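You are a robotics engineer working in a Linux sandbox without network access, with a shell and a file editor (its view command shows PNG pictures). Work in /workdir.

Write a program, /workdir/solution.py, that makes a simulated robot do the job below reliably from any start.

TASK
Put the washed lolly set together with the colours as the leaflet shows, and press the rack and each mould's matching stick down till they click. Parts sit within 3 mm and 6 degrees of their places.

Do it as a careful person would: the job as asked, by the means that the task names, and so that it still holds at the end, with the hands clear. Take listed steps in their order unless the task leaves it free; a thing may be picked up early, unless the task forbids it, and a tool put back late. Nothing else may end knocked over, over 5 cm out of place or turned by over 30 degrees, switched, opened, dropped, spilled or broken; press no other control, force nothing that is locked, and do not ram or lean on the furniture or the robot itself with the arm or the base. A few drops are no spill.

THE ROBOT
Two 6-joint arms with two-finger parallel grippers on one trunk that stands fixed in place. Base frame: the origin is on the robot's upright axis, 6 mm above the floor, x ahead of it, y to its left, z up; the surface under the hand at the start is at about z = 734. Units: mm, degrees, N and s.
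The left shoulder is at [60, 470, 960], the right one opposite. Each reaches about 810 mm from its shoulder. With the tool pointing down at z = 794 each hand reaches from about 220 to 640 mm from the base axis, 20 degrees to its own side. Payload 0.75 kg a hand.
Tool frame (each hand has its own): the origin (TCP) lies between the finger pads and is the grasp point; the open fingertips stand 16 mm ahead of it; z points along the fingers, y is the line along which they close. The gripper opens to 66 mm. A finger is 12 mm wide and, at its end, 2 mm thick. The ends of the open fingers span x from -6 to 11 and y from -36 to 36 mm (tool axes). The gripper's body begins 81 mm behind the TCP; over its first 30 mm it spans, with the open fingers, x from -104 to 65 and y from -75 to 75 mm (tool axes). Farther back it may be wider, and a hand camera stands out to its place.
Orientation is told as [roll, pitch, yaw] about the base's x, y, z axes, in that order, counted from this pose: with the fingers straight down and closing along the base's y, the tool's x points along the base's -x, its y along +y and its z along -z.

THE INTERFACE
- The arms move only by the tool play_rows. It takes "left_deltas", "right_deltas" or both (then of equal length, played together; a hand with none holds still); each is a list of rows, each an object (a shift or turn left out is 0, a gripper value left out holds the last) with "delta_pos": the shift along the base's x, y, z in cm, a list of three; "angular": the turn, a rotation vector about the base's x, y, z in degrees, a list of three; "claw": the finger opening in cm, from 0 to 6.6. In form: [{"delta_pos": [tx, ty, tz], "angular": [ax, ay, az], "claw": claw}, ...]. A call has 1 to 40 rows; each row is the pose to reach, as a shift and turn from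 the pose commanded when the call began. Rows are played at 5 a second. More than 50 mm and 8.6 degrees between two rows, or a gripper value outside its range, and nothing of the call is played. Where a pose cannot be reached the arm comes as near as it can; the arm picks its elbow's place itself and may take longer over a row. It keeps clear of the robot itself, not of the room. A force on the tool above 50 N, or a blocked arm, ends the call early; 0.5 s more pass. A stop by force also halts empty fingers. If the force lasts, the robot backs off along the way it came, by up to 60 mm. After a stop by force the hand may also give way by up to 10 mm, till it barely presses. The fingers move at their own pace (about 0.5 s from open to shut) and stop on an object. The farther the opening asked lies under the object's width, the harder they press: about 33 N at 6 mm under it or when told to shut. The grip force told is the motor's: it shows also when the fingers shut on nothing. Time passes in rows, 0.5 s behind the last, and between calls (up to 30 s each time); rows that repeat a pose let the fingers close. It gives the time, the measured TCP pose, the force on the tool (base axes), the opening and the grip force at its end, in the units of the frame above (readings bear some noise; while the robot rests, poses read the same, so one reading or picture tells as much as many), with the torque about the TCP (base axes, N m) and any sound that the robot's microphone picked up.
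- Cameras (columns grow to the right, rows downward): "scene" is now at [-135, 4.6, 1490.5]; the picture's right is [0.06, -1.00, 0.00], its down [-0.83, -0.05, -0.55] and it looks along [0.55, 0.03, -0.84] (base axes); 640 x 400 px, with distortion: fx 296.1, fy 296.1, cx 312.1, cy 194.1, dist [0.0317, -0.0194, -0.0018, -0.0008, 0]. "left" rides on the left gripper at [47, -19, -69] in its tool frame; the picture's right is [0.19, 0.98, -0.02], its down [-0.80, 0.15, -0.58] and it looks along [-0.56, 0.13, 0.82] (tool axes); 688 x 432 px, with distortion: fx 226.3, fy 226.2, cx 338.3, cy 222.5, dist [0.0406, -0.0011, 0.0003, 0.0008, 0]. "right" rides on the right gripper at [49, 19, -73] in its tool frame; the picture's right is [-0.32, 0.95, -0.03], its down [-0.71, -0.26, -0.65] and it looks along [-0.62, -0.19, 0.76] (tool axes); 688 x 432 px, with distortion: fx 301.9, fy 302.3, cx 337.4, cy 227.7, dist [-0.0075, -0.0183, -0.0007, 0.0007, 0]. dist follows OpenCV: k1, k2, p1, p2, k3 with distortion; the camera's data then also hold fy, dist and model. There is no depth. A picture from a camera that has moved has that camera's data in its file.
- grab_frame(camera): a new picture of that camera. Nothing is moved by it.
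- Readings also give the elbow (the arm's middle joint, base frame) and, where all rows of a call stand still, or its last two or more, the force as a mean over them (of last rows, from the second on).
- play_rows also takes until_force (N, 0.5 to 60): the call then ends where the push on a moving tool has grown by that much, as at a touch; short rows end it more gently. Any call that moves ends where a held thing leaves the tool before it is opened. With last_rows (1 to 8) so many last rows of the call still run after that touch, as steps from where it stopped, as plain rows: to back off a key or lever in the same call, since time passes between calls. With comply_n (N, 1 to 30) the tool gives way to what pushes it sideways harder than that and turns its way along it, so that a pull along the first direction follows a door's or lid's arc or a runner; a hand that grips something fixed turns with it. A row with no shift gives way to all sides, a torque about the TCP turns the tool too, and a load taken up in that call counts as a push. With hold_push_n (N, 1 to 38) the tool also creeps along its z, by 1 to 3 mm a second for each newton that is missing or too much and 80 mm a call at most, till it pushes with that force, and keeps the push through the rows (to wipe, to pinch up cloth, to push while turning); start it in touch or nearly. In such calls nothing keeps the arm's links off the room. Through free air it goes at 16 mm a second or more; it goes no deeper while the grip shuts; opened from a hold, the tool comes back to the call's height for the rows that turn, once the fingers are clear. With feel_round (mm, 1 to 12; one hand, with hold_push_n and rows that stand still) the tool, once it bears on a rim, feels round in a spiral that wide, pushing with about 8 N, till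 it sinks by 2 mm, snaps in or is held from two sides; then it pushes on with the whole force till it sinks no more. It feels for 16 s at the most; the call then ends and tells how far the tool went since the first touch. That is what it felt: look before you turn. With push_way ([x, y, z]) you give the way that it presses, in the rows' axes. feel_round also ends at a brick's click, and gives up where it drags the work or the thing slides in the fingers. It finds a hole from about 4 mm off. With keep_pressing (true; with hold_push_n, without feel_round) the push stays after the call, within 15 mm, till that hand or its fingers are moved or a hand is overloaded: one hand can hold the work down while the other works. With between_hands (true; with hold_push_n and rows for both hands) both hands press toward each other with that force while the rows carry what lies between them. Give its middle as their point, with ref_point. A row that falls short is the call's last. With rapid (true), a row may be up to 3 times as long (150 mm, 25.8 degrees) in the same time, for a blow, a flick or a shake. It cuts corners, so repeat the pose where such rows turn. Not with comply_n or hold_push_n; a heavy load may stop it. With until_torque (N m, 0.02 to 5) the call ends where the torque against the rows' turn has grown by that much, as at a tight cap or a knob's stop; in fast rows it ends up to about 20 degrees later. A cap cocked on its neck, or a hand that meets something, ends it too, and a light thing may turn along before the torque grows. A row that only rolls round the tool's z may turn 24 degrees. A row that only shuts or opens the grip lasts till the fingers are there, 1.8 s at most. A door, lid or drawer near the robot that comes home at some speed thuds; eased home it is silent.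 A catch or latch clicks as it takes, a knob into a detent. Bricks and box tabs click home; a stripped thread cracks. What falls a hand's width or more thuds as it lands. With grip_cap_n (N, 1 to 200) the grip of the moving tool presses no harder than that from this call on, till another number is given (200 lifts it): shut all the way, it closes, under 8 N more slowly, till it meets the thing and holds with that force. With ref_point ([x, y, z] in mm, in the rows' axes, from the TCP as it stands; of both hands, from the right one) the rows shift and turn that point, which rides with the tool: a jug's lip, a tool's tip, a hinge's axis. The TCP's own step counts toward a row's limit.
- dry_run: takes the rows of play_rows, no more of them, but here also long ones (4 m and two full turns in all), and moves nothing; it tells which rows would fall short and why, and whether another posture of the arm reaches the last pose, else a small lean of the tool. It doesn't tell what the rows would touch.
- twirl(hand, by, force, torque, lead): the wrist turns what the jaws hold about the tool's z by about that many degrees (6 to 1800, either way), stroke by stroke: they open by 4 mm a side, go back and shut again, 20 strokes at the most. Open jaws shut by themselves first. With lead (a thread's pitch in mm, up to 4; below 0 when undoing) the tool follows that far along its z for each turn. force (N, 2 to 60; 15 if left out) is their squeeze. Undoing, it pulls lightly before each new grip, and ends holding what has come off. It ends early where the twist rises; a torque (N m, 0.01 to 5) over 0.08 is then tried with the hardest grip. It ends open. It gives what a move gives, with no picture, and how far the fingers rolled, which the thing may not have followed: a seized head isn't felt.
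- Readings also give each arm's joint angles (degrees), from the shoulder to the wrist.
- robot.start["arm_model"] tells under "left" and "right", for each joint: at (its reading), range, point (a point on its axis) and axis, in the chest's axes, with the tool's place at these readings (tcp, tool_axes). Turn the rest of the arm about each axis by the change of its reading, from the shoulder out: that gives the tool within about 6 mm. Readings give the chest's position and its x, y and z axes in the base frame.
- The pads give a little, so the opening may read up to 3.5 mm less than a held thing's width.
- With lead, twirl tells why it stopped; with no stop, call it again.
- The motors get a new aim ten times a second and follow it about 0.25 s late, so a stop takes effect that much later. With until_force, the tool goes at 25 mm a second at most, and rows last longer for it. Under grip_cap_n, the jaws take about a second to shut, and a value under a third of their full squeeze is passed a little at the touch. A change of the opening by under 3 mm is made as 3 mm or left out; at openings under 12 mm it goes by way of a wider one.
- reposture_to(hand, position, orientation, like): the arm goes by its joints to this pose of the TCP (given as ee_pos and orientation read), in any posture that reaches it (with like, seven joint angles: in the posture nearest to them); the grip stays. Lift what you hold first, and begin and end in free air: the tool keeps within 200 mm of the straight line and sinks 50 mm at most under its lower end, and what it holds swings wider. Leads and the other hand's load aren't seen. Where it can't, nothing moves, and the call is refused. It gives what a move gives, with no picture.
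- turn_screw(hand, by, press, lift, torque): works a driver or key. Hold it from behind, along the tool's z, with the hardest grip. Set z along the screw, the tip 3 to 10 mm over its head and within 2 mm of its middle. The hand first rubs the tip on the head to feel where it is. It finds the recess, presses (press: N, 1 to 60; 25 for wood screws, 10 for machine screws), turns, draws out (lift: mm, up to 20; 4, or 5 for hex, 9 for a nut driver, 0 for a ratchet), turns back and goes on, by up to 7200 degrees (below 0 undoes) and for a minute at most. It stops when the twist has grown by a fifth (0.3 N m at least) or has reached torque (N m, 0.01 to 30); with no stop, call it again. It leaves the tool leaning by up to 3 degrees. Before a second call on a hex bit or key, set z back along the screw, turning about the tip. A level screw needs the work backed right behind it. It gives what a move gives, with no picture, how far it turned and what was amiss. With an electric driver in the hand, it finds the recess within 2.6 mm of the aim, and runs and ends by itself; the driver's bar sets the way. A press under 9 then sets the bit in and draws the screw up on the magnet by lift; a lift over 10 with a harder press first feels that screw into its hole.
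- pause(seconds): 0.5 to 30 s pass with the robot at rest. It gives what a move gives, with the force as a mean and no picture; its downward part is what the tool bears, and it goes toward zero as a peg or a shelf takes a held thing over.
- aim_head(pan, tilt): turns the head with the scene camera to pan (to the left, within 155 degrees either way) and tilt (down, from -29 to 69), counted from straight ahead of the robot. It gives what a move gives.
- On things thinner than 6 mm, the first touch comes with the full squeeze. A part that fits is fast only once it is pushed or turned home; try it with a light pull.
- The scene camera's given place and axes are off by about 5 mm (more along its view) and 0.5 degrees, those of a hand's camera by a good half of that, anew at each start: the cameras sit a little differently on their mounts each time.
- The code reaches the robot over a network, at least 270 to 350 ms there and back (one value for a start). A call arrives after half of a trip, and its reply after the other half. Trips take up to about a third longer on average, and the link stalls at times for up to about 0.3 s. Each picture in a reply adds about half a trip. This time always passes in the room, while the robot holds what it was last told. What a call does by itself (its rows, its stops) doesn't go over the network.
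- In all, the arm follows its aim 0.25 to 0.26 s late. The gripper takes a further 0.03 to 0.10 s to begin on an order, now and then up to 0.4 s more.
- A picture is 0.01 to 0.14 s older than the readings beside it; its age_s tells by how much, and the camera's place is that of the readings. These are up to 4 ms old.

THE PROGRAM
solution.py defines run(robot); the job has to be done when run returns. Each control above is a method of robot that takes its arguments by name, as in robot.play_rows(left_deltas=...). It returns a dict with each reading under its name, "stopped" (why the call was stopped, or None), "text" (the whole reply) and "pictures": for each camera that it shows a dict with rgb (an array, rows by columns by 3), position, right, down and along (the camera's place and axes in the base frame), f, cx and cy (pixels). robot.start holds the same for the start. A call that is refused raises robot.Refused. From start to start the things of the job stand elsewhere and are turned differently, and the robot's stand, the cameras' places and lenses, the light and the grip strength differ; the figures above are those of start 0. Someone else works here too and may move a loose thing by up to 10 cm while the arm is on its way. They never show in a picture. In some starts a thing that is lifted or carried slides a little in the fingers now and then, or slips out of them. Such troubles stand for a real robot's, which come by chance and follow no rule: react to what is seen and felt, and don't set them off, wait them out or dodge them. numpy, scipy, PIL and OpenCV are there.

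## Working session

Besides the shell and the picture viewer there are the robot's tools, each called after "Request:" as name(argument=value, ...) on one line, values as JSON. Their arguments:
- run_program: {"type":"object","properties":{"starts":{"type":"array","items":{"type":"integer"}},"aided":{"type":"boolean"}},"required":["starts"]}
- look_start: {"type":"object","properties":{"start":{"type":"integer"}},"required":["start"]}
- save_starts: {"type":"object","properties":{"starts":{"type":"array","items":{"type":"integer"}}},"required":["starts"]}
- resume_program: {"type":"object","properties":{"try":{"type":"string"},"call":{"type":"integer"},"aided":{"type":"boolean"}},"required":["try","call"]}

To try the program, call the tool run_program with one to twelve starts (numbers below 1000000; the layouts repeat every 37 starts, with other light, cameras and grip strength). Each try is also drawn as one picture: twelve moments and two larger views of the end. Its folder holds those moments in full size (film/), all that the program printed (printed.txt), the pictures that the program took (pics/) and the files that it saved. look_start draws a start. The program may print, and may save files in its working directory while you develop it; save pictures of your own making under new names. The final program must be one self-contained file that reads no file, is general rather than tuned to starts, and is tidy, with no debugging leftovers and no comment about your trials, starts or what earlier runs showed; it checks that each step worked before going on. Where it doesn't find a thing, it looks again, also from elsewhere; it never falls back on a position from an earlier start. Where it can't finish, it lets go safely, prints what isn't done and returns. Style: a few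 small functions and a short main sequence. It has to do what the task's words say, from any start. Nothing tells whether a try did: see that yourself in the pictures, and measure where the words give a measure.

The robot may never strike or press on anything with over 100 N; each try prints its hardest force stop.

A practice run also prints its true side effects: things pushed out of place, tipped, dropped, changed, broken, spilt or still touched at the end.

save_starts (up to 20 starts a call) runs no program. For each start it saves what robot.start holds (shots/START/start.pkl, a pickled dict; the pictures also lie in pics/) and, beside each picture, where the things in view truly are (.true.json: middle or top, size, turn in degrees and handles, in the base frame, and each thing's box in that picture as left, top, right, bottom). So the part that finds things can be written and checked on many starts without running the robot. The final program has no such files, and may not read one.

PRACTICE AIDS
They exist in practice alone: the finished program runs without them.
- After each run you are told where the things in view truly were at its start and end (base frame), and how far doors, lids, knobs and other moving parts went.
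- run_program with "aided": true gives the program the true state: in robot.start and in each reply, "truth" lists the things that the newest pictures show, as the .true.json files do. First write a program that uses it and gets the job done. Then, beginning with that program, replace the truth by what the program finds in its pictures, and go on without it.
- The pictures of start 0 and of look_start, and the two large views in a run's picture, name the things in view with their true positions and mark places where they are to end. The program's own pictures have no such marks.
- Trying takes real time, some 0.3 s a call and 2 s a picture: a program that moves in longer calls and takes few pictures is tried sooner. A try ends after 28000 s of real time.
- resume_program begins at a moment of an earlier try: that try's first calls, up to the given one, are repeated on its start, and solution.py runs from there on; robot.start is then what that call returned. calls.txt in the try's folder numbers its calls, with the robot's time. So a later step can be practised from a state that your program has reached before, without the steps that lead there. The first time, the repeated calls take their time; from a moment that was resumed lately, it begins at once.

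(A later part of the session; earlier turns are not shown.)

```bash
cd /workdir && cat src/f_bench.py src/g_find.py
```

```text
WORKPLACE = shift(370, 0) @ turn(Z, -90)  # where both arms reach all six holes, with the back row away from the robot


class Part:
    """A piece of the set; `match` tells how surely it was seen at its pose."""

    def __init__(self, kind, pose, colour=None, match=1.0):
        self.kind, self.shape, self.name = kind, kind.shape, kind.name
        self.pose, self.colour, self.match = pose, colour, match
        self.base = self.seat = None  # the part that it belongs on, and its pose in that part's frame
        self.placed, self.to_press, self.clicks_before = False, bool(kind.crown), 0
        self.tried = 0  # what each grasp costs more since one like it has been tried

    def homes(self):
        return self.base.pose @ self.seat @ turn(Z, [0, 180])

    def points(self):
        return moved(self.pose, self.shape.points)

    def middle(self):
        return moved(self.pose, self.shape.middle)

    def miss(self):
        """How far the part's rim lies from where it belongs, as a shift and a turn."""
        rim = shift(z=self.shape.points[self.kind.top.wanted, 2].min())
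        return untwist(inv(nearest_turn(self.homes()[0], self.pose) @ rim) @ self.pose @ rim)

    def visible_shape(self):
        return self.kind.top if self.base and norm(self.miss()[:3]) < 14 else self.shape


class Bench:
    """The arms, the parts of the set, the table's height, and points on everything else that stands there."""

    DECK = np.array([200, 900, 833])  # upper front corner of the robot's own body

    def __init__(self, robot):
        self.robot, self.arms = robot, (Arm(robot, "left"), Arm(robot, "right"))
        self.arms[0].other, self.arms[1].other = self.arms[::-1]
        self.table, self.scale, self.balance, self.parts, self.block = 738, 1.0, 1, [], np.zeros((0, 3))
        self.clutter, self.spread = cKDTree(self.block), None  # spread: the corners of the area where the parts lay
        self.way = WORKPLACE[None]  # poses that are kept free for the stand

    def overview(self):
        view = View(self.robot.grab_frame(camera="scene")["pictures"]["scene"], self.balance)
        return view.behind(self.arms[0].bodies() + self.arms[1].bodies())

    def points(self, without=()):
        return np.vstack([self.block] + [part.points() for part in self.found(without)])

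    def screen(self):
        """Points on the sticks' block, as far as it stands so high that it hides things."""
        return self.block[self.block[:, 2] > self.table + 36]

    def found(self, without=()):
        return [part for part in self.parts if part.pose is not None and part not in without]

    def clicks(self):
        return sum(arm.clicks for arm in self.arms)

    def clicked(self, part):
        """Whether a part has clicked, if it has to; a click since its turn began is its own."""
        part.to_press &= self.clicks() <= part.clicks_before
        return not part.to_press

    def holder(self, part):
        return next((arm for arm in self.arms if arm.load is part), None)

    def update(self, part, pose):
        """Notes where a part has been seen; what is fixed to the rack goes with it."""
        part.pose, part.match = pose if part.pose is None else nearest_turn(pose, part.pose), 1.0
        if self.holder(part):
            self.holder(part).hold = inv(self.holder(part).pose) @ part.pose
        if part is self.rack and part.placed:
            self.stand.pose = part.pose @ inv(part.seat)
            for other in self.parts:
                if other.placed and other.base is part:
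                    other.pose = other.homes()[0]

    def feared(self, places):
        """How far places lie from where unseen things may stand: tall ones behind the parts, and at first low ones."""
        x, y, z = np.moveaxis(places - self.table * Z, -1, 0)
        gaps = np.maximum((630 - y ** 2 / 1500 - x) / np.hypot(1, y / 750), z - 305)
        if self.spread is None:
            return np.minimum(gaps, np.maximum(z - 125, 240 - x))
        near, mapped = gaps < 80, np.vstack([self.spread, shoulder(1), shoulder(-1)])
        gaps[near] = np.max([gaps[near], 35 - outside(mapped, places[near]), 140 - z[near]], 0)
        return gaps

    def gaps(self, balls, without=()):
        """Gaps of each ball: to the parts, the table and the robot's body; to the clutter; to what is feared."""
        centres, radii = balls[..., :3], balls[..., 3]
        known, clutter = (tree.query(centres, distance_upper_bound=80)[0]
                          for tree in (cKDTree(self.points(without)), self.clutter))
        known = np.min([known, centres[..., 2] - self.table, norm((centres - self.DECK).clip(0), axis=-1) - 25], 0)
        return np.array([known, clutter, self.feared(centres)]) - radii


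def route_gaps(bench, arm, route):
    """Places of the balls of the arm and its load at each step of a route, and their gaps to each kind of obstacle."""
    balls = arm.balls(route)
    if arm.load:
        core = arm.load.shape.core
        balls = np.concatenate([balls, moved_balls(arm.pose_for(route) @ arm.hold, np.insert(core, 3, 2, 1))], 1)
    return balls[..., :3], np.array([*bench.gaps(balls, [arm.load]), gaps_between(balls, arm.other.balls()) - 10])


def shortfall(bench, arm, route):
    """The share of its margin that a route lacks at worst; near the ends a ball may keep as close as it is there."""
    places, gaps = route_gaps(bench, arm, route)
    margins = np.minimum(*(gaps[:, [end]] - 3 + .15 * norm(places - places[end], axis=-1) for end in (0, -1)))
    return ((margins.clip(max=20) - gaps) / margins.clip(8, 20)).max()


# what is added to the joint angles half way: first the arm is raised more and more, then it swerves in all ways
SWERVES = np.random.default_rng(0).normal((0, -.5, 0, 0, 0, 0), (1, 1, 1, 2, 2, 2), (90, 6)) * np.c_[6:24:.2]
DETOURS = np.vstack([np.outer((0, 5, 10, 18, 28, 40), (0, -1, 0, 0, 0, 0)), SWERVES])


def clear_route(bench, arm, pose):
    """Joint angles on a way to this tool pose that keeps clear of everything; None if there is none."""
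    direct = arm.joints + np.outer(np.r_[0, eased(40)], arm.joints_for(pose) - arm.joints)
    least, best = .4, None
    for detour in DETOURS if np.isfinite(direct).all() else ():
        route = direct + np.outer(np.sin(np.linspace(0, np.pi, len(direct))), detour)
        route = route.clip(np.minimum(direct, JOINT_LOW), np.maximum(direct, JOINT_HIGH))
        if (lack := shortfall(bench, arm, route)) < least:
            least, best = lack, route
        if least <= 0:
            break
    if least > 0: print('  ROUTE', arm.name, round(least, 2), REC.n); dump(f'route{REC.n}', bench=bench, arm=arm, pose=pose)  # dev
    return best


def travel(bench, arm, *poses):
    """Takes the tool through free air to the first of these poses that it can; an empty other hand makes way."""
    for pose in poses:
        route = clear_route(bench, arm, pose)
        if not arm.other.load and (route is None or gap_between(arm.balls(route[-1]), arm.other.balls()) < 15):
            way = clear_route(bench, arm.other, arm.other.rest)
            if way is not None:
                arm.other.swing(way)
                route = clear_route(bench, arm, pose)
        if route is not None:
            return arm.swing(route)
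    raise Mishap(f"the {arm.name} arm finds no free way")


def withdraw(bench):
    for arm in bench.arms:
        travel(bench, arm, arm.rest)


# ---------------------------------------------------------------- looking

SIGHTS = combined(turn(Z, np.arange(0, 360, 30)), turn(Y, [168, 152, 136, 120]), turn(Z, np.arange(0, 360, 30)))


def viewpoints(bench, arm, target, distance, sights=SIGHTS):
    """Joint angles in free air at which the camera sees the target beside its fingers, and the lines of sight."""
    lines = sights[:, :3, 2]
    screened = cKDTree(bench.screen()).query(target - lines[:, None] * np.c_[24:200:6])[0].min(1) < 12
    for farther in range(0, 121, 40):
        joints = arm.joints_for(shift(*target) @ sights @ shift(z=-distance - farther) @ inv(arm.sight))
        good = (leeway(joints) > 6) & ~screened
        if good.any():
            balls = arm.balls(joints[good], 66)
            from_other = gap_between(balls, arm.other.balls()) if arm.other.load else np.inf
            good[good] = (bench.gaps(balls).min((0, 2)) > 22) & (from_other > 30)
        if good.any():
            break
    return joints[good], lines[good]


def look_around(bench, arm, target, distance, count):
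    """Views of a place from different sides, as far as the arm finds any."""
    (joints, lines), views = viewpoints(bench, arm, target, distance), []
    arm.claw = 66
    while len(joints) and len(views) < count:
        costs = norm(joints - arm.joints, axis=1) + 150 * lines[:, 2]
        travel(bench, arm, *arm.pose_for(joints[np.argsort(costs)[:4]]))
        views.append(arm.look())
        fresh = lines @ unit(target - views[-1].pose[:3, 3]) < np.cos(np.radians(24))
        joints, lines = joints[fresh], lines[fresh]
    return views


def varied_pictures(bench, arm, target, distance, count):
    """Pictures of a place in postures that differ much, taken in the order that turns the wrist least."""
    joints = viewpoints(bench, arm, target, distance)[0]
    joints = joints[(leeway(joints) > 12) & (np.abs(joints[:, 5] - 50) < 110) & (np.abs(joints[:, 3]) < 70)]
    spread, chosen = joints / joints.std(0), [0]
    while len(chosen) <= min(count, len(joints)):
        chosen.append(cdist(spread, spread[chosen[1:] or chosen]).min(1).argmax())
    for goal in sorted(joints[chosen[1:]], key=lambda angles: angles[5]):
        travel(bench, arm, arm.pose_for(goal))
        yield arm.picture()


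def survey_pictures(bench, arm):
    """Pictures from a zigzag path over the table on this arm's side of the middle."""
    steps = np.arange(300, 730, 60)
    for i, x in enumerate([*steps, *steps[::-1]]):
        place = shift(x, bench.middle + arm.side * ((330 if i < len(steps) else 140) + 55 * (-1) ** i), bench.table)
        heading = np.degrees(np.arctan2(*(place[:3, 3] - shoulder(arm.side))[1::-1]))
        sights = turn(Z, heading) @ turn(Y, np.arange(176, 125, -4)) @ turn(Z, .7 * heading)
        for joints in viewpoints(bench, arm, place[:3, 3], 330, sights)[0][:1]:
            travel(bench, arm, arm.pose_for(joints))
            yield arm.picture()


def rack_sightings(bench, arm, pictures, rack):
    """Joint angles, and the pose before the camera that a rack of the usual size would have, for each picture of it."""
    shape = Shape(RACK, seen_above=4)
    for view in map(arm.aligned, pictures):
        if view.shows(moved(rack, shape.core)).mean() > .7:
            guess, = flat_guesses([view], shape, bench.table, 1)
            pose, match = fit([view], shape, nearest_turn(guess, rack), None, (8, 5, 3, 2, 1.4, 1, 1), 3 * FREE)
            if match > .78 and apart(pose, rack)[0] < 70:
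                yield view.joints, inv(view.pose) @ pose


def nearest_turn(pose, other):
    """The pose or its half turn, whichever lies nearer to the other; all parts look the same both ways."""
    return pose if pose[:3, 0] @ other[:3, 0] > 0 else pose @ turn(Z, 180)


def calibrate(bench, sightings, rack):
    """Finds the arms' errors, the set's scale and the rack's pose that make all sightings of the rack agree."""
    usual = np.tile([1, 1, 1, 3, 2, 3, 2, 2, 4, .2, .2, .2, 2.5, 2.5, .5, .3, .3, .01], 2)

    def misses(values):
        pose, misses = rack @ shift(*values[:3]) @ turn(Z, values[3]), []
        for arm, errors, seen in zip(bench.arms, values[5:].reshape(2, 3, 6), sightings):
            arm.errors, (joints, poses) = errors, map(np.array, zip(*seen))
            poses[:, :3, 3] *= 1 + values[4] / 100
            misses += [untwist(miss) * (5, 5, 5, 20, 20, 20) for miss in inv(pose) @ arm.eye_for(joints) @ poses]
        return np.array(misses)

    values, sound = np.zeros(41), slice(None)
    for _ in range(2):
        values = least_squares(lambda values: np.r_[misses(values)[sound].ravel(), values[5:] / usual], values,
                               loss="soft_l1", f_scale=3).x
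        sound = norm(misses(values), axis=1) < 12
    print('CAL', [len(s) for s in sightings], (~sound).sum(), misses(values)[sound].std(0), values[:5])  # dev
    if sound.mean() < .7:
        misses(0 * values)
        raise Mishap("the pictures of the rack don't agree")
    bench.scale, bench.table = 1 + values[4] / 100, rack[2, 3] + values[2]
    return rack @ shift(*values[:3]) @ turn(Z, values[3])


def spot_rack(bench):
    """The rack's rough pose and the head camera's view of it; the head turns until it shows."""
    for pan in (20, -20, 0, 0):
        view = bench.overview()
        rack, match = find_flat([view], Shape(RACK, seen_above=4), bench.table, FLAT + (20, 20, 60, 0, 0, 0))
        if match > .75:
            ray = (rack - view.pose)[:3, 3]
            return shift(*ray * (bench.table - rack[2, 3]) / ray[2]) @ rack, view
        bench.robot.aim_head(pan=pan, tilt=55)
    raise Mishap("the rack is not in sight")


def first_looks(bench, arm, rack):
    """One hand's pictures of the table and of the rack, and its sightings of the rack in them."""
    pictures = list(survey_pictures(bench, arm))
    for distance in (295, 345, 320):
        pictures += varied_pictures(bench, arm, rack[:3, 3], distance, 8)
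        sightings = list(rack_sightings(bench, arm, pictures, rack))
        if len(sightings) >= 8:
            break
    travel(bench, arm, arm.rest)
    if len(sightings) < 4:
        raise Mishap(f"the {arm.name} hand's camera doesn't make out the rack")
    return pictures, sightings


def take_bearings(bench):
    """Calibrates both arms on the rack; gives the rack's pose and views of the whole table."""
    withdraw(bench)
    rack, view = spot_rack(bench)
    bench.middle = rack[1, 3]
    pictures, sightings = zip(*[first_looks(bench, arm, rack) for arm in bench.arms])
    rack = calibrate(bench, sightings, rack)
    plate = moved(rack, lattice(range(-80, 81, 10), (-54, -6, 6, 54), [5]).reshape(-1, 3) * bench.scale)
    bench.balance = white_balance([view], plate)
    for arm, views in zip(bench.arms, pictures):
        arm.balance = white_balance(map(arm.aligned, views), plate)
    return rack, [arm.aligned(view) for arm, views in zip(bench.arms, pictures) for view in views]


# ---------------------------------------------------------------- finding the parts and reading the leaflet

WHOLE_TABLE = (190, -620, 700), (810, 620, 870)


def candidates(bench, views, colour, low, high):
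    """What may be moulds or sticks of about this colour within a box."""
    sure = set()
    for spot in colour_spots(views, colour, (*low[:2], max(low[2], bench.table)), high, 12):
        near = best_views(views, spot + NEARBY, 6, colour)
        upright = shift(*spot[:2], bench.table) @ turn(Z, [0, 90, 45, 135])
        (pose, match), kind = find_near(near, bench.mould.shape, colour, spot, upright), bench.mould
        if match < .75:
            stick = find_near(near, bench.stick.shape, colour, spot, [])
            if stick[1] > match:
                (pose, match), kind = stick, bench.stick
        if match > .35 and moved(pose, kind.shape.middle)[2] > bench.table - 15:
            hue = hue_at(near, moved(pose, kind.shape.core), colour)
            yield Part(kind, pose, colour._replace(hue=hue), match)
            sure |= {kind} if match > .75 and abs(hue_gap(hue, colour)) < .6 else set()
        if len(sure) == 2:
            return


def find_parts(bench, views):
    """The likeliest mould and stick of each colour, by kind and colour name."""
    seen, parts = [], {}
    found = [part for colour in COLOURS.values() for part in candidates(bench, views, colour, *WHOLE_TABLE)]
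    for part in sorted(found, key=lambda part: -part.match):
        if all(norm(part.middle() - other.middle()) > 20 for other in seen):
            seen.append(part)
    for kind in (bench.mould, bench.stick):
        alike = [part for part in seen if part.kind is kind]
        costs = [[min(hue_gap(part.colour.hue, colour) ** 2 / 6 - part.match, 0) for part in alike]
                 for colour in COLOURS.values()]
        chosen = {row: alike[i] for row, i in zip(*linear_sum_assignment(costs)) if costs[row][i] < 0}
        for row, (name, colour) in enumerate(COLOURS.items()):
            parts[kind, name] = chosen.get(row, Part(kind, None, colour, 0))
            parts[kind, name].name = f"{name} {kind.name}"
    print('other', [(p.kind.name, round(p.colour.hue), round(float(p.match), 2)) for p in seen if p not in parts.values()][:3])  # dev
    return parts


def find_block(bench, views):
    """Points on the block for the sticks, whichever face it lies on; none if there is no such block."""
    views = [view.behind([bench.stand.points(), bench.rack.points()]) for view in views]
    found = [(np.zeros((0, 3)), .65)]
    for size in BLOCK_SIZES:
        shape = Shape(box(*size), bench.scale)
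        pose, match = find_flat(views, shape, bench.table + (size[2] - 5) * bench.scale)
        found.append((moved(pose, shape.points + np.sign(shape.points) * (2, 2, 0)), match))
    print('block', [round(match, 2) for _, match in found[1:]])  # dev
    return best_match(found)[0]


def pieces(points):
    """The points in groups that lie close together."""
    cells = np.unique(points // 50, axis=0, return_inverse=True)[1].ravel()
    return [points[cells == cell] for cell in set(cells)]


def map_clutter(bench, views):
    """Puts what is seen on the table in the place of what was feared there; behind the parts it stays feared."""
    points = relief(views, bench.table)
    points = points[(points[:, 2] > bench.table + 8) & (outside(bench.stand.points(), points) > 0)]
    points = points[cKDTree(bench.points()).query(points)[0] > 11]
    points = points[cKDTree(points).query(points, 10)[0][:, -1] < 10]
    walls = (points - np.arange(0, 250, 6)[:, None, None] * Z).reshape(-1, 3)
    bench.clutter = cKDTree(np.unique(walls[walls[:, 2] > bench.table].round(), axis=0))
    bench.spread = bench.points()[ConvexHull(bench.points()[:, :2]).vertices]


def colour_blots(view, colour, cells):
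    """Middles of the patches of a colour on a plane, counted in its cells."""
    _, _, stats, middles = cv2.connectedComponentsWithStats(np.uint8(view.likeness(colour, view.pixels(cells)) > .15))
    return middles[1:][stats[1:, 4] > 12]


def leaflet_readings(view, cells):
    """Orders in which six patches on a plane, one of each colour, form two even rows of three."""
    blots, grid = [colour_blots(view, colour, cells) for colour in COLOURS.values()], np.multiply(HOLES, (1, -1)) / 60
    for last in blots[-1]:
        near = [some[np.argsort(norm(some - last, axis=1))[:2]] for some in blots[:-1]]
        for six in map(np.array, itertools.product(*near, [last])):
            rows = np.argsort(six[:, 1]).reshape(2, 3)
            order = np.take_along_axis(rows, np.argsort(six[rows, 0]), 1).ravel()
            places = six[order] - six.mean(0)
            axes = np.linalg.pinv(grid) @ places
            pitch, unevenness = axes[0, 0], (grid @ axes - places).std()
            if 6 < pitch < 26 and np.abs(axes / pitch - np.eye(2)).max() < .45 and unevenness < .05 * pitch:
                yield tuple(list(COLOURS)[i] for i in order)


def read_leaflet(bench, views):
    """The colours of the six holes, back row first and from the left, as the leaflet behind the stand shows them."""
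    foot = bench.stand.pose[:3, 3] + 190 * X
    cells = foot + lattice([0], np.arange(350, -350, -1.5), np.arange(180, -40, -1.5))[0].transpose(1, 0, 2)
    votes = Counter()
    for some in itertools.chain([views], (look_around(bench, arm, foot + (0, -80, 50), 330, 3) for arm in bench.arms)):
        votes.update(order for view in some for order in set(leaflet_readings(view, cells)))
        print('leaflet', votes)  # dev
        for order, count in votes.most_common(1):
            if count >= max(2, .7 * sum(votes.values())):
                return order
    raise Mishap("the leaflet can't be read")


def among_parts(bench, views, part):
    """The views with the sight barred by the other moulds and sticks, and by the block."""
    bodies = [moved(other.pose, other.shape.core[half]) for other in bench.found([part]) if other.colour
              for half in (other.shape.core[:, 2] < -8, other.shape.core[:, 2] >= -8)]
    return [view.behind(bodies + pieces(bench.screen())) for view in views]


def confirm(bench, part, views, freedom=FLAT):
    """Corrects the pose of a part that should be about where it is thought to be."""
    shape = part.visible_shape()
    pose, match = refit(among_parts(bench, views, part), shape, part.pose, part.colour, freedom)
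    print('  see', part.name, len(views), round(match, 2), untwist(inv(part.pose) @ pose), REC.n); dump(f'see{REC.n}{part.kind.name}', views=among_parts(bench, views, part), shape=shape, start=part.pose, pose=pose, colour=part.colour, freedom=freedom)  # dev
    if match < (.38 if np.less(apart(pose, part.pose), (3, 6)).all() else .6 if part.colour else .78):
        part.match = 0
        raise Mishap(f"the {part.name} is not where it was")
    bench.update(part, pose)


def recognise(bench, part, views, place, span):
    """Pose and match of what looks most like the part about a place."""
    views, best = among_parts(bench, views, part), (part.pose, 0.0)
    if not views:
        return best
    if not part.colour:
        return best_match(find_flat(views, part.shape, level, FREE) for level in (bench.table, part.pose[2, 3]))
    if part.pose is not None:
        best = refit(views, part.visible_shape(), part.pose, part.colour, fine=1)
    others = candidates(bench, views, part.colour, place - (span, span, 90), place + (span, span, 90))
    while best[1] < .72 and (seen := next(others, None)):
        if seen.kind is part.kind and abs(hue_gap(seen.colour.hue, part.colour)) < .9:
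            best = best_match([best, (seen.pose, seen.match)])
    return best


def likely_places(bench, part):
    """Where to look for a part and how far round: where it was, then wherever something like it shows on the table."""
    if part.pose is not None:
        yield from ((part.middle(), 70), (part.middle(), 190))
    views = [arm.aligned(view) for arm in bench.arms if not arm.load for view in survey_pictures(bench, arm)]
    if part.colour:
        seen = candidates(bench, among_parts(bench, views, part), part.colour, *WHOLE_TABLE)
        for other in sorted(seen, key=lambda other: hue_gap(other.colour.hue, part.colour) ** 2 / 6 - other.match)[:3]:
            yield other.middle(), 70
    else:
        yield recognise(bench, part, views, None, None)[0][:3, 3], 70


def search(bench, part):
    """Looks for a part from several sides, at one place after the other."""
    for place, span in likely_places(bench, part):
        if not bench.holder(part):
            place = np.r_[place[:2], bench.table + 30]
            place[2] += 50 * (bench.rack.placed and outside(bench.rack.points(), place) < 0)
        arm = min((arm for arm in bench.arms if not arm.load), key=lambda arm: norm(shoulder(arm.side) - place))
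        if arm.other.load is not part and gap_between(np.array([[*place, 150]]), arm.other.balls()) < 0:
            travel(bench, arm.other, arm.other.rest)
        views = look_around(bench, arm, place, span + (125 if part.colour else 195), 3 if span < 100 else 4)
        pose, match = recognise(bench, part, views, place, span)
        print('  search', part.name, place, len(views), round(match, 2), pose if pose is None else pose[:3, 2:].T.ravel(), REC.n); dump(f'see{REC.n}{part.kind.name}', views=among_parts(bench, views, part), shape=part.shape, start=part.pose, pose=pose, colour=part.colour)  # dev
        expected = part.pose is not None and apart(pose, part.pose)[0] < 15
        if match > (.58 if part.colour else .8) - .08 * expected:
            return bench.update(part, pose)
    raise Mishap(f"the {part.name} can't be found")


def locate(bench, *parts):
    """Looks for those of the parts about whose place there is doubt."""
    for part in parts:
        if part.match < .7:
            search(bench, part)
```

```bash
cd /workdir && cat src/h_grasp.py src/a_geometry.py
```

```text
# ---------------------------------------------------------------- grasping and carrying

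APPROACH = twist(np.outer([0, -12, -25, -60], np.r_[Z, 0, 0, 0]))  # the hand's way in to a grasp, backwards
SPARE = 13  # by this much the fingers open wider than what they take
HANDING = 12  # cost of handing a part over


def grips(point, rolls, tilts, depth, cost, widest, ideal=0, seats=False, gives=False):
    """Grasps of a point, rolled about the part's axis and tilted from it; with their costs and their uses."""
    return [(shift(*point) @ turn(Z, roll) @ turn(Y, 180 + tilt) @ shift(-PAD, 0, depth - FINGERTIP),
             cost + (0 if ideal is None else ((abs(tilt) - ideal) / 20) ** 2), seats and abs(tilt) <= 50, gives, widest)
            for roll in rolls for tilt in tilts]


def span(shape, grasp):
    """Width of what a grasp has between the fingers."""
    x, y, z = moved(inv(grasp), shape.points).T
    return 2 * np.abs(y[(np.abs(x - PAD) < 8 - z / 5) & (np.abs(y) < 33) & (np.abs(z) < FINGERTIP)]).max(initial=0)


class Kind:
    """A kind of part: its shape, its grasps, and the attitudes in which it can be put down."""

    def __init__(self, name, shape, grasps=(), top=None, rise=0, crown=0, rests=np.eye(4)):
        self.name, self.shape, self.rests = name, shape, combined(turn(Z, np.arange(0, 360, 45)), rests)
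        self.top = top or shape  # what shows of it when it is seated
        self.rise, self.crown = rise, crown  # how far over its seat it is free; at which height it is pressed home
        table = [(*row, width) for *row, widest in grasps if (width := span(shape, row[0])) < widest]
        if table:
            self.grasps, self.costs, self.seats, self.gives, self.widths = map(np.array, zip(*table))


def rack_kind(s):
    tabs = [grips((x * s, 0, 16), (90, 270), range(-50, 51, 5), 7, 0, 53, seats=True, gives=True) for x in (-103, 103)]
    return Kind("rack", Shape(RACK, s, 4), sum(tabs, []), rise=30, crown=5 * s)


def mould_kind(s):
    grasps = []
    for roll in np.add.outer((0, 180), (-30, -15, 0, 15, 30, 75, 90, 105)).ravel():
        skew = 3 * np.sin(np.radians(roll)) ** 2 + 10 * abs(np.sin(np.radians(2 * roll)))
        grasps += grips((0, 0, 64.5 * s), [roll], range(-80, 81, 10), 5.5, skew, 58, seats=True)
        if roll % 90 == 0:
            grasps += grips((0, 0, 33 * s), [roll], range(60, 301, 15), 8, skew + 3, 58, None, gives=True)
    return Kind("mould", Shape(MOULD, s), grasps, Shape(MOULD, s, 58), 84 * s, rests=turn(X, [0, 85, -85]))


def stick_kind(s):
    grasps = []
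    for roll in range(0, 360, 20):
        skew = 8 * abs(np.sin(np.radians(roll)))
        grasps += grips((0, 0, 19 * s), [roll], range(-100, 101, 10), 9, skew, 26 * s, seats=roll % 180 == 0)
        grasps += grips((0, 0, 14 * s), [roll], range(-90, 91, 10), 3.5, skew + 4, 26 * s)
        for z, depth, cost in ((-18, 7, .5), (-28, 7, 0), (-40, 7, 2), (-23, 4, 5), (-45, 4, 7)):
            grasps += grips((0, 0, z * s), [roll], range(-165, 166, 15), depth, cost, 10, 100, gives=True)
    rests = [*turn(X, [112, -112]), *turn(Y, [120, -120, 65, -65, 30, -30])]
    return Kind("stick", Shape(STICK, s), grasps, Shape(STICK, s, 2), 68 * s, 35.8 * s, rests)


def strain(joints):
    """Cost of a posture: it grows near the joints' limits."""
    room = leeway(joints)
    return np.where(room > 0, 40 / (np.abs(room) + 4), np.inf)


def reach_costs(bench, arm, poses, widths, lift, without=()):
    """Cost of coming in to each tool pose with open fingers, and of lifting from there; infinite where it can't."""
    joints = arm.joints_for(np.concatenate([poses @ APPROACH[:, None], [shift(*lift) @ poses]]))
    costs = strain(joints).max(0)
    good = np.isfinite(costs)
    if good.any():
        balls = arm.balls(joints[:-1, good], widths[good] + SPARE)
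        known, *others = bench.gaps(balls, without).min(1)
        bulk = 35 + 4 * balls[0, 0, :, 3].clip(max=25)
        costs[good] += np.where(known > -1, bulk / (np.abs(known + 1) + 1), np.inf).max(1)
        costs[good] += 1.5 * (8 - np.min(others, (0, 2))).clip(0)
    return costs


def lift_of(part):
    """The way out for a part: along its own axis where it stands in something, else straight up."""
    return (part.pose[:3, 2] if part.pose[2, 2] > .8 else Z) * 60


def picking_costs(bench, arm, part):
    """Cost of each grasp of a part as it lies."""
    kind = part.kind
    return reach_costs(bench, arm, part.pose @ kind.grasps, kind.widths, lift_of(part)) + kind.costs + part.tried


def placing_costs(bench, arm, part, goals, grasps, widths):
    """Cost of bringing a part to each of the goals with each of the grasps."""
    poses = combined(goals, grasps)
    costs = reach_costs(bench, arm, poses, np.tile(widths, len(goals)) - SPARE / 2, part.kind.rise * Z, [part])
    costs += 2 * np.nan_to_num(32 - arm.joints_for(poses)[:, 2]).clip(0)  # a stretched arm can't correct its aim
    return costs.reshape(len(goals), -1)


def seating_costs(bench, arm, part):
    """Cost of seating a part with each of its grasps."""
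    kind, good, costs = part.kind, part.kind.seats, np.full(len(part.kind.grasps), np.inf)
    costs[good] = placing_costs(bench, arm, part, part.homes(), kind.grasps[good], kind.widths[good]).min(0)
    return costs + kind.costs


def onward_costs(bench, arm, part):
    """Cost of getting a part from each grasp to its seat: directly, by the other hand, or by way of it and back."""
    own, other = seating_costs(bench, arm, part), seating_costs(bench, arm.other, part)
    there, and_back = HANDING * np.where(part.kind.gives, [[1], [2.5]], [[3], [2]])
    return np.min([own, there + other.min(), and_back + own.min()], 0)


def plan_meeting(bench, giver, part, grasp, width):
    """Cost of handing over a part that is held by this grasp, its pose for that, and the taker's grasp."""
    taker, kind, best = giver.other, part.kind, (np.inf, None, None)
    poses = combined(shift(410, 0, bench.table + 195), ATTITUDES, turn(Z, [0, 180]), shift(*-part.shape.middle))
    giving = giver.joints_for(poses @ grasp @ APPROACH[::3, None])
    onward = onward_costs(bench, taker, part) + kind.costs / 2 + part.tried
    hand = moved_balls(grasp, hand_balls(width + SPARE))
    room = gap_between(moved_balls(kind.grasps @ APPROACH[:, None], hand_balls(kind.widths + SPARE)), hand).min(0)
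    onward += np.where(room > 6, 25 / np.maximum(room - 5, 1), np.inf)
    for index in np.argsort(onward)[:min(4, np.isfinite(onward).sum())]:
        taking = taker.joints_for(poses @ kind.grasps[index] @ APPROACH[::3, None])
        costs = onward[index] + sum(strain(joints).max(0) + norm(np.nan_to_num(joints[0] - arm.joints), axis=1) / 100
                                    for arm, joints in ((giver, giving), (taker, taking)))
        for i in np.argsort(costs)[:40]:
            if costs[i] >= best[0]:
                break
            balls = np.concatenate([giver.balls(giving[:, i], 66), taker.balls(taking[:, i], 66)])
            if np.min(bench.gaps(balls, [part])) > 20:
                best = costs[i], poses[i], index
    return best


def cheapest(bench, costs):
    """The least of the costs that this function gives for each arm, with that arm and its index."""
    table = np.array([costs(arm) for arm in bench.arms])
    return table.min(), bench.arms[table.min(1).argmin()], table.min(0).argmin()


def take(bench, arm, part, index):
    """Closes the fingers on a part, and checks on the way in that it is still there."""
    grasp, width, giver = part.kind.grasps[index], part.kind.widths[index], bench.holder(part)
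    arm.claw, views = width + SPARE, [giver.look()] if giver else []
    part.tried += 6 * np.exp(-np.square((part.kind.grasps - grasp) * (2, 2, 2, .05)).sum((1, 2)))
    travel(bench, arm, part.pose @ grasp @ APPROACH[-1])
    for stage, within in ((APPROACH[-2], 3), (APPROACH[0], 1.3)):
        views.append(arm.look())
        confirm(bench, part, *((views, FREE) if giver else (views[-1:], FLAT)))
        arm.slide(part.pose @ grasp @ stage, 9)
        arm.settle(part.pose @ grasp @ stage, within * np.repeat((1, 1.5), 3))
    arm.grip(0)
    slip, rolls = untwist(inv(arm.pose) @ part.pose @ grasp), np.arange(-45, 46, 5) * bool(part.colour)
    widths = np.array([span(part.shape, rolled) for rolled in turn(Z, rolls) @ grasp])
    best = np.argmin((np.abs(widths - arm.width - 2) - 2).clip(0) + np.abs(rolls) / 20)  # the pads may have turned it
    print('  shut', arm.name, part.name, arm.width, round(width, 1), rolls[best], slip, REC.n, REC.t)  # dev
    if not max(widths[best] - 7, 3) < arm.width < min(widths[best] + 3, width + 6):
        part.match = 0
        raise Mishap(f"the fingers have missed the {part.name}")
    arm.load, arm.grasp = part, index
    arm.hold = twist(slip * (1, 0, 1, 0, 1, 0)) @ inv(turn(Z, rolls[best]) @ grasp)


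def let_go(arm):
    arm.load = None
    arm.grip(arm.width + .8 * SPARE)
    back_off(arm)


def back_off(arm):
    """Draws an empty hand back along its fingers, and a loaded one up, as far as the arm can."""
    goal = shift(*lift_of(arm.load)) @ arm.pose if arm.load else arm.pose @ APPROACH[-1]
    poses = between(arm.pose, goal, np.linspace(0, 1, 7))
    for pose in poses[np.cumprod(leeway(arm.joints_for(poses)) > -2, dtype=bool)][-1:]:
        arm.slide(pose)


def hand_over(bench, giver, part):
    cost, pose, index = plan_meeting(bench, giver, part, inv(giver.hold), giver.width)
    if cost == np.inf:
        raise Mishap(f"the {part.name} can't be handed over")
    print(' meet', round(cost, 1), index, pose[:3, 2])  # dev
    travel(bench, giver, pose @ inv(giver.hold))
    take(bench, giver.other, part, index)
    let_go(giver)


def resting_places(bench, arm, part):
    """Poses in which an arm can put a part down on the table, out of the stand's way; and how cramped it is there."""
    spots = lattice(range(330, 620, 20), range(-400, 401, 20), [bench.table + 15]).reshape(-1, 3)
    way = np.vstack([bench.stand.points(), bench.rack.points(), *moved(bench.way, bench.stand.shape.core)])
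    things = cKDTree(np.vstack([bench.points([part]), bench.clutter.data]))
    room = np.minimum(things.query(spots)[0], outside(way, spots))
    costs = (20 + norm(part.points() - part.middle(), axis=1).max() - room).clip(0)
    costs += (outside(bench.spread, spots) + 30).clip(0) ** 2 / 60 + norm(spots - part.middle(), axis=1) / 30
    costs += (norm((spots - shoulder(arm.side))[:, :2], axis=1) - 620).clip(0) / 2
    rests = part.kind.rests @ shift(*-part.shape.middle)
    rests[:, 2, 3] -= moved(rests, part.shape.points)[..., 2].min(1) + 14
    return combined([shift(*spot) for spot in spots[np.argsort(costs)[:5]]], rests), costs.min() / 2


def shifting_costs(bench, arm, part):
    """Cost of putting a part aside, for the few grasps that pick it up best."""
    few, costs = np.argsort(picking_costs(bench, arm, part))[:12], np.full(len(part.kind.grasps), np.inf)
    goals, cramp = resting_places(bench, arm, part)
    costs[few] = placing_costs(bench, arm, part, goals, part.kind.grasps[few], part.kind.widths[few]).min(0) + cramp
    return costs


def set_aside(bench, part):
    """Puts a part, from the table or from the hand, down on a free spot."""
    locate(bench, part)
    if not bench.holder(part):
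        pick_up(bench, part, shifting_costs)
    arm = bench.holder(part)
    goal = easiest(bench, arm, resting_places(bench, arm, part)[0])
    travel(bench, arm, shift(z=part.kind.rise) @ goal @ inv(arm.hold))
    arm.slide(shift(z=10) @ goal @ inv(arm.hold))
    arm.slide(goal @ inv(arm.hold), 4, touching=True)
    let_go(arm)
    part.match = part.tried = 0


def pick_up(bench, part, onward):
    """Lifts a part with the hand and the grasp that cost least, counting what is to follow."""
    cost, arm, index = cheapest(bench, lambda arm: picking_costs(bench, arm, part) + onward(bench, arm, part))
    print(' pick', part.name, arm.name, round(cost, 1), index, (part.pose @ part.kind.grasps[index])[:3, 2:].T.ravel())  # dev
    if cost == np.inf:
        part.match = 0
        raise Mishap(f"the {part.name} is out of the hands' reach")
    take(bench, arm, part, index)
    back_off(arm)


def easiest(bench, arm, goals):
    """The goal to which the arm can best bring its load as it holds it."""
    costs = placing_costs(bench, arm, arm.load, goals, inv(arm.hold), [arm.width])[:, 0]
    if costs.min() == np.inf:
        arm.grasp = None
        raise Mishap(f"the {arm.load.name} can't be put down as it is held")
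    return goals[np.argmin(costs + moved(goals, arm.load.shape.middle[None])[:, 0, 2] / 5)]


"""Puts the lolly set together: rack onto the stand, moulds into the rack, sticks into the moulds."""
import copy
import itertools
from collections import Counter, namedtuple
from contextlib import suppress

import cv2
import numpy as np
from numpy.linalg import inv, norm
from scipy import ndimage
from scipy.optimize import least_squares, linear_sum_assignment
from scipy.spatial import ConvexHull, cKDTree
from scipy.spatial.distance import cdist
from scipy.spatial.transform import Rotation

# ---------------------------------------------------------------- geometry (mm and degrees)

X, Y, Z = np.eye(3)


def unit(v):
    return v / (norm(v, axis=-1, keepdims=True) + 1e-12)


def shift(x=0, y=0, z=0):
    pose = np.eye(4)
    pose[:3, 3] = x, y, z
    return pose


def turn(axis, angle):
    return twist(np.multiply.outer(angle, np.r_[0, 0, 0, axis]))


def twist(step):
    """Pose for a shift and a rotation vector, or a stack of poses for many."""
    step = np.asarray(step, float)
    poses = np.tile(np.eye(4), (step.size // 6, 1, 1))
    poses[:, :3, :3] = Rotation.from_rotvec(step.reshape(-1, 6)[:, 3:], degrees=True).as_matrix()
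    poses[:, :3, 3] = step.reshape(-1, 6)[:, :3]
    return poses.reshape(step.shape[:-1] + (4, 4))


def untwist(pose):
    return np.r_[pose[:3, 3], Rotation.from_matrix(pose[:3, :3]).as_rotvec(degrees=True)]


def apart(a, b):
    """Distance and angle between two poses."""
    step = untwist(inv(a) @ b)
    return norm(step[:3]), norm(step[3:])


def frame(origin, z_axis, x_hint):
    z_axis = unit(np.asarray(z_axis, float))
    y_axis = unit(np.cross(z_axis, x_hint))
    pose = shift(*origin)
    pose[:3, :3] = np.c_[np.cross(y_axis, z_axis), y_axis, z_axis]
    return pose


def moved(pose, points):
    """The points carried by a pose, or by each of a stack of poses."""
    origin = pose[:3, 3] if pose.ndim == 2 else pose[..., None, :3, 3]
    return points @ np.swapaxes(pose[..., :3, :3], -1, -2) + origin


def combined(*stacks):
    """All products of one pose from each stack."""
    poses = np.eye(4)[None]
    for stack in stacks:
        poses = (poses[:, None] @ np.reshape(stack, (1, -1, 4, 4))).reshape(-1, 4, 4)
    return poses


def lattice(*axes):
    return np.stack(np.meshgrid(*axes, indexing="ij"), -1)


def outside(points, places):
    """How far places lie outside the area that these points span, seen from above."""
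    sides = ConvexHull(points[:, :2]).equations
    return (places[..., :2] @ sides[:, :2].T + sides[:, 2]).max(-1)
```

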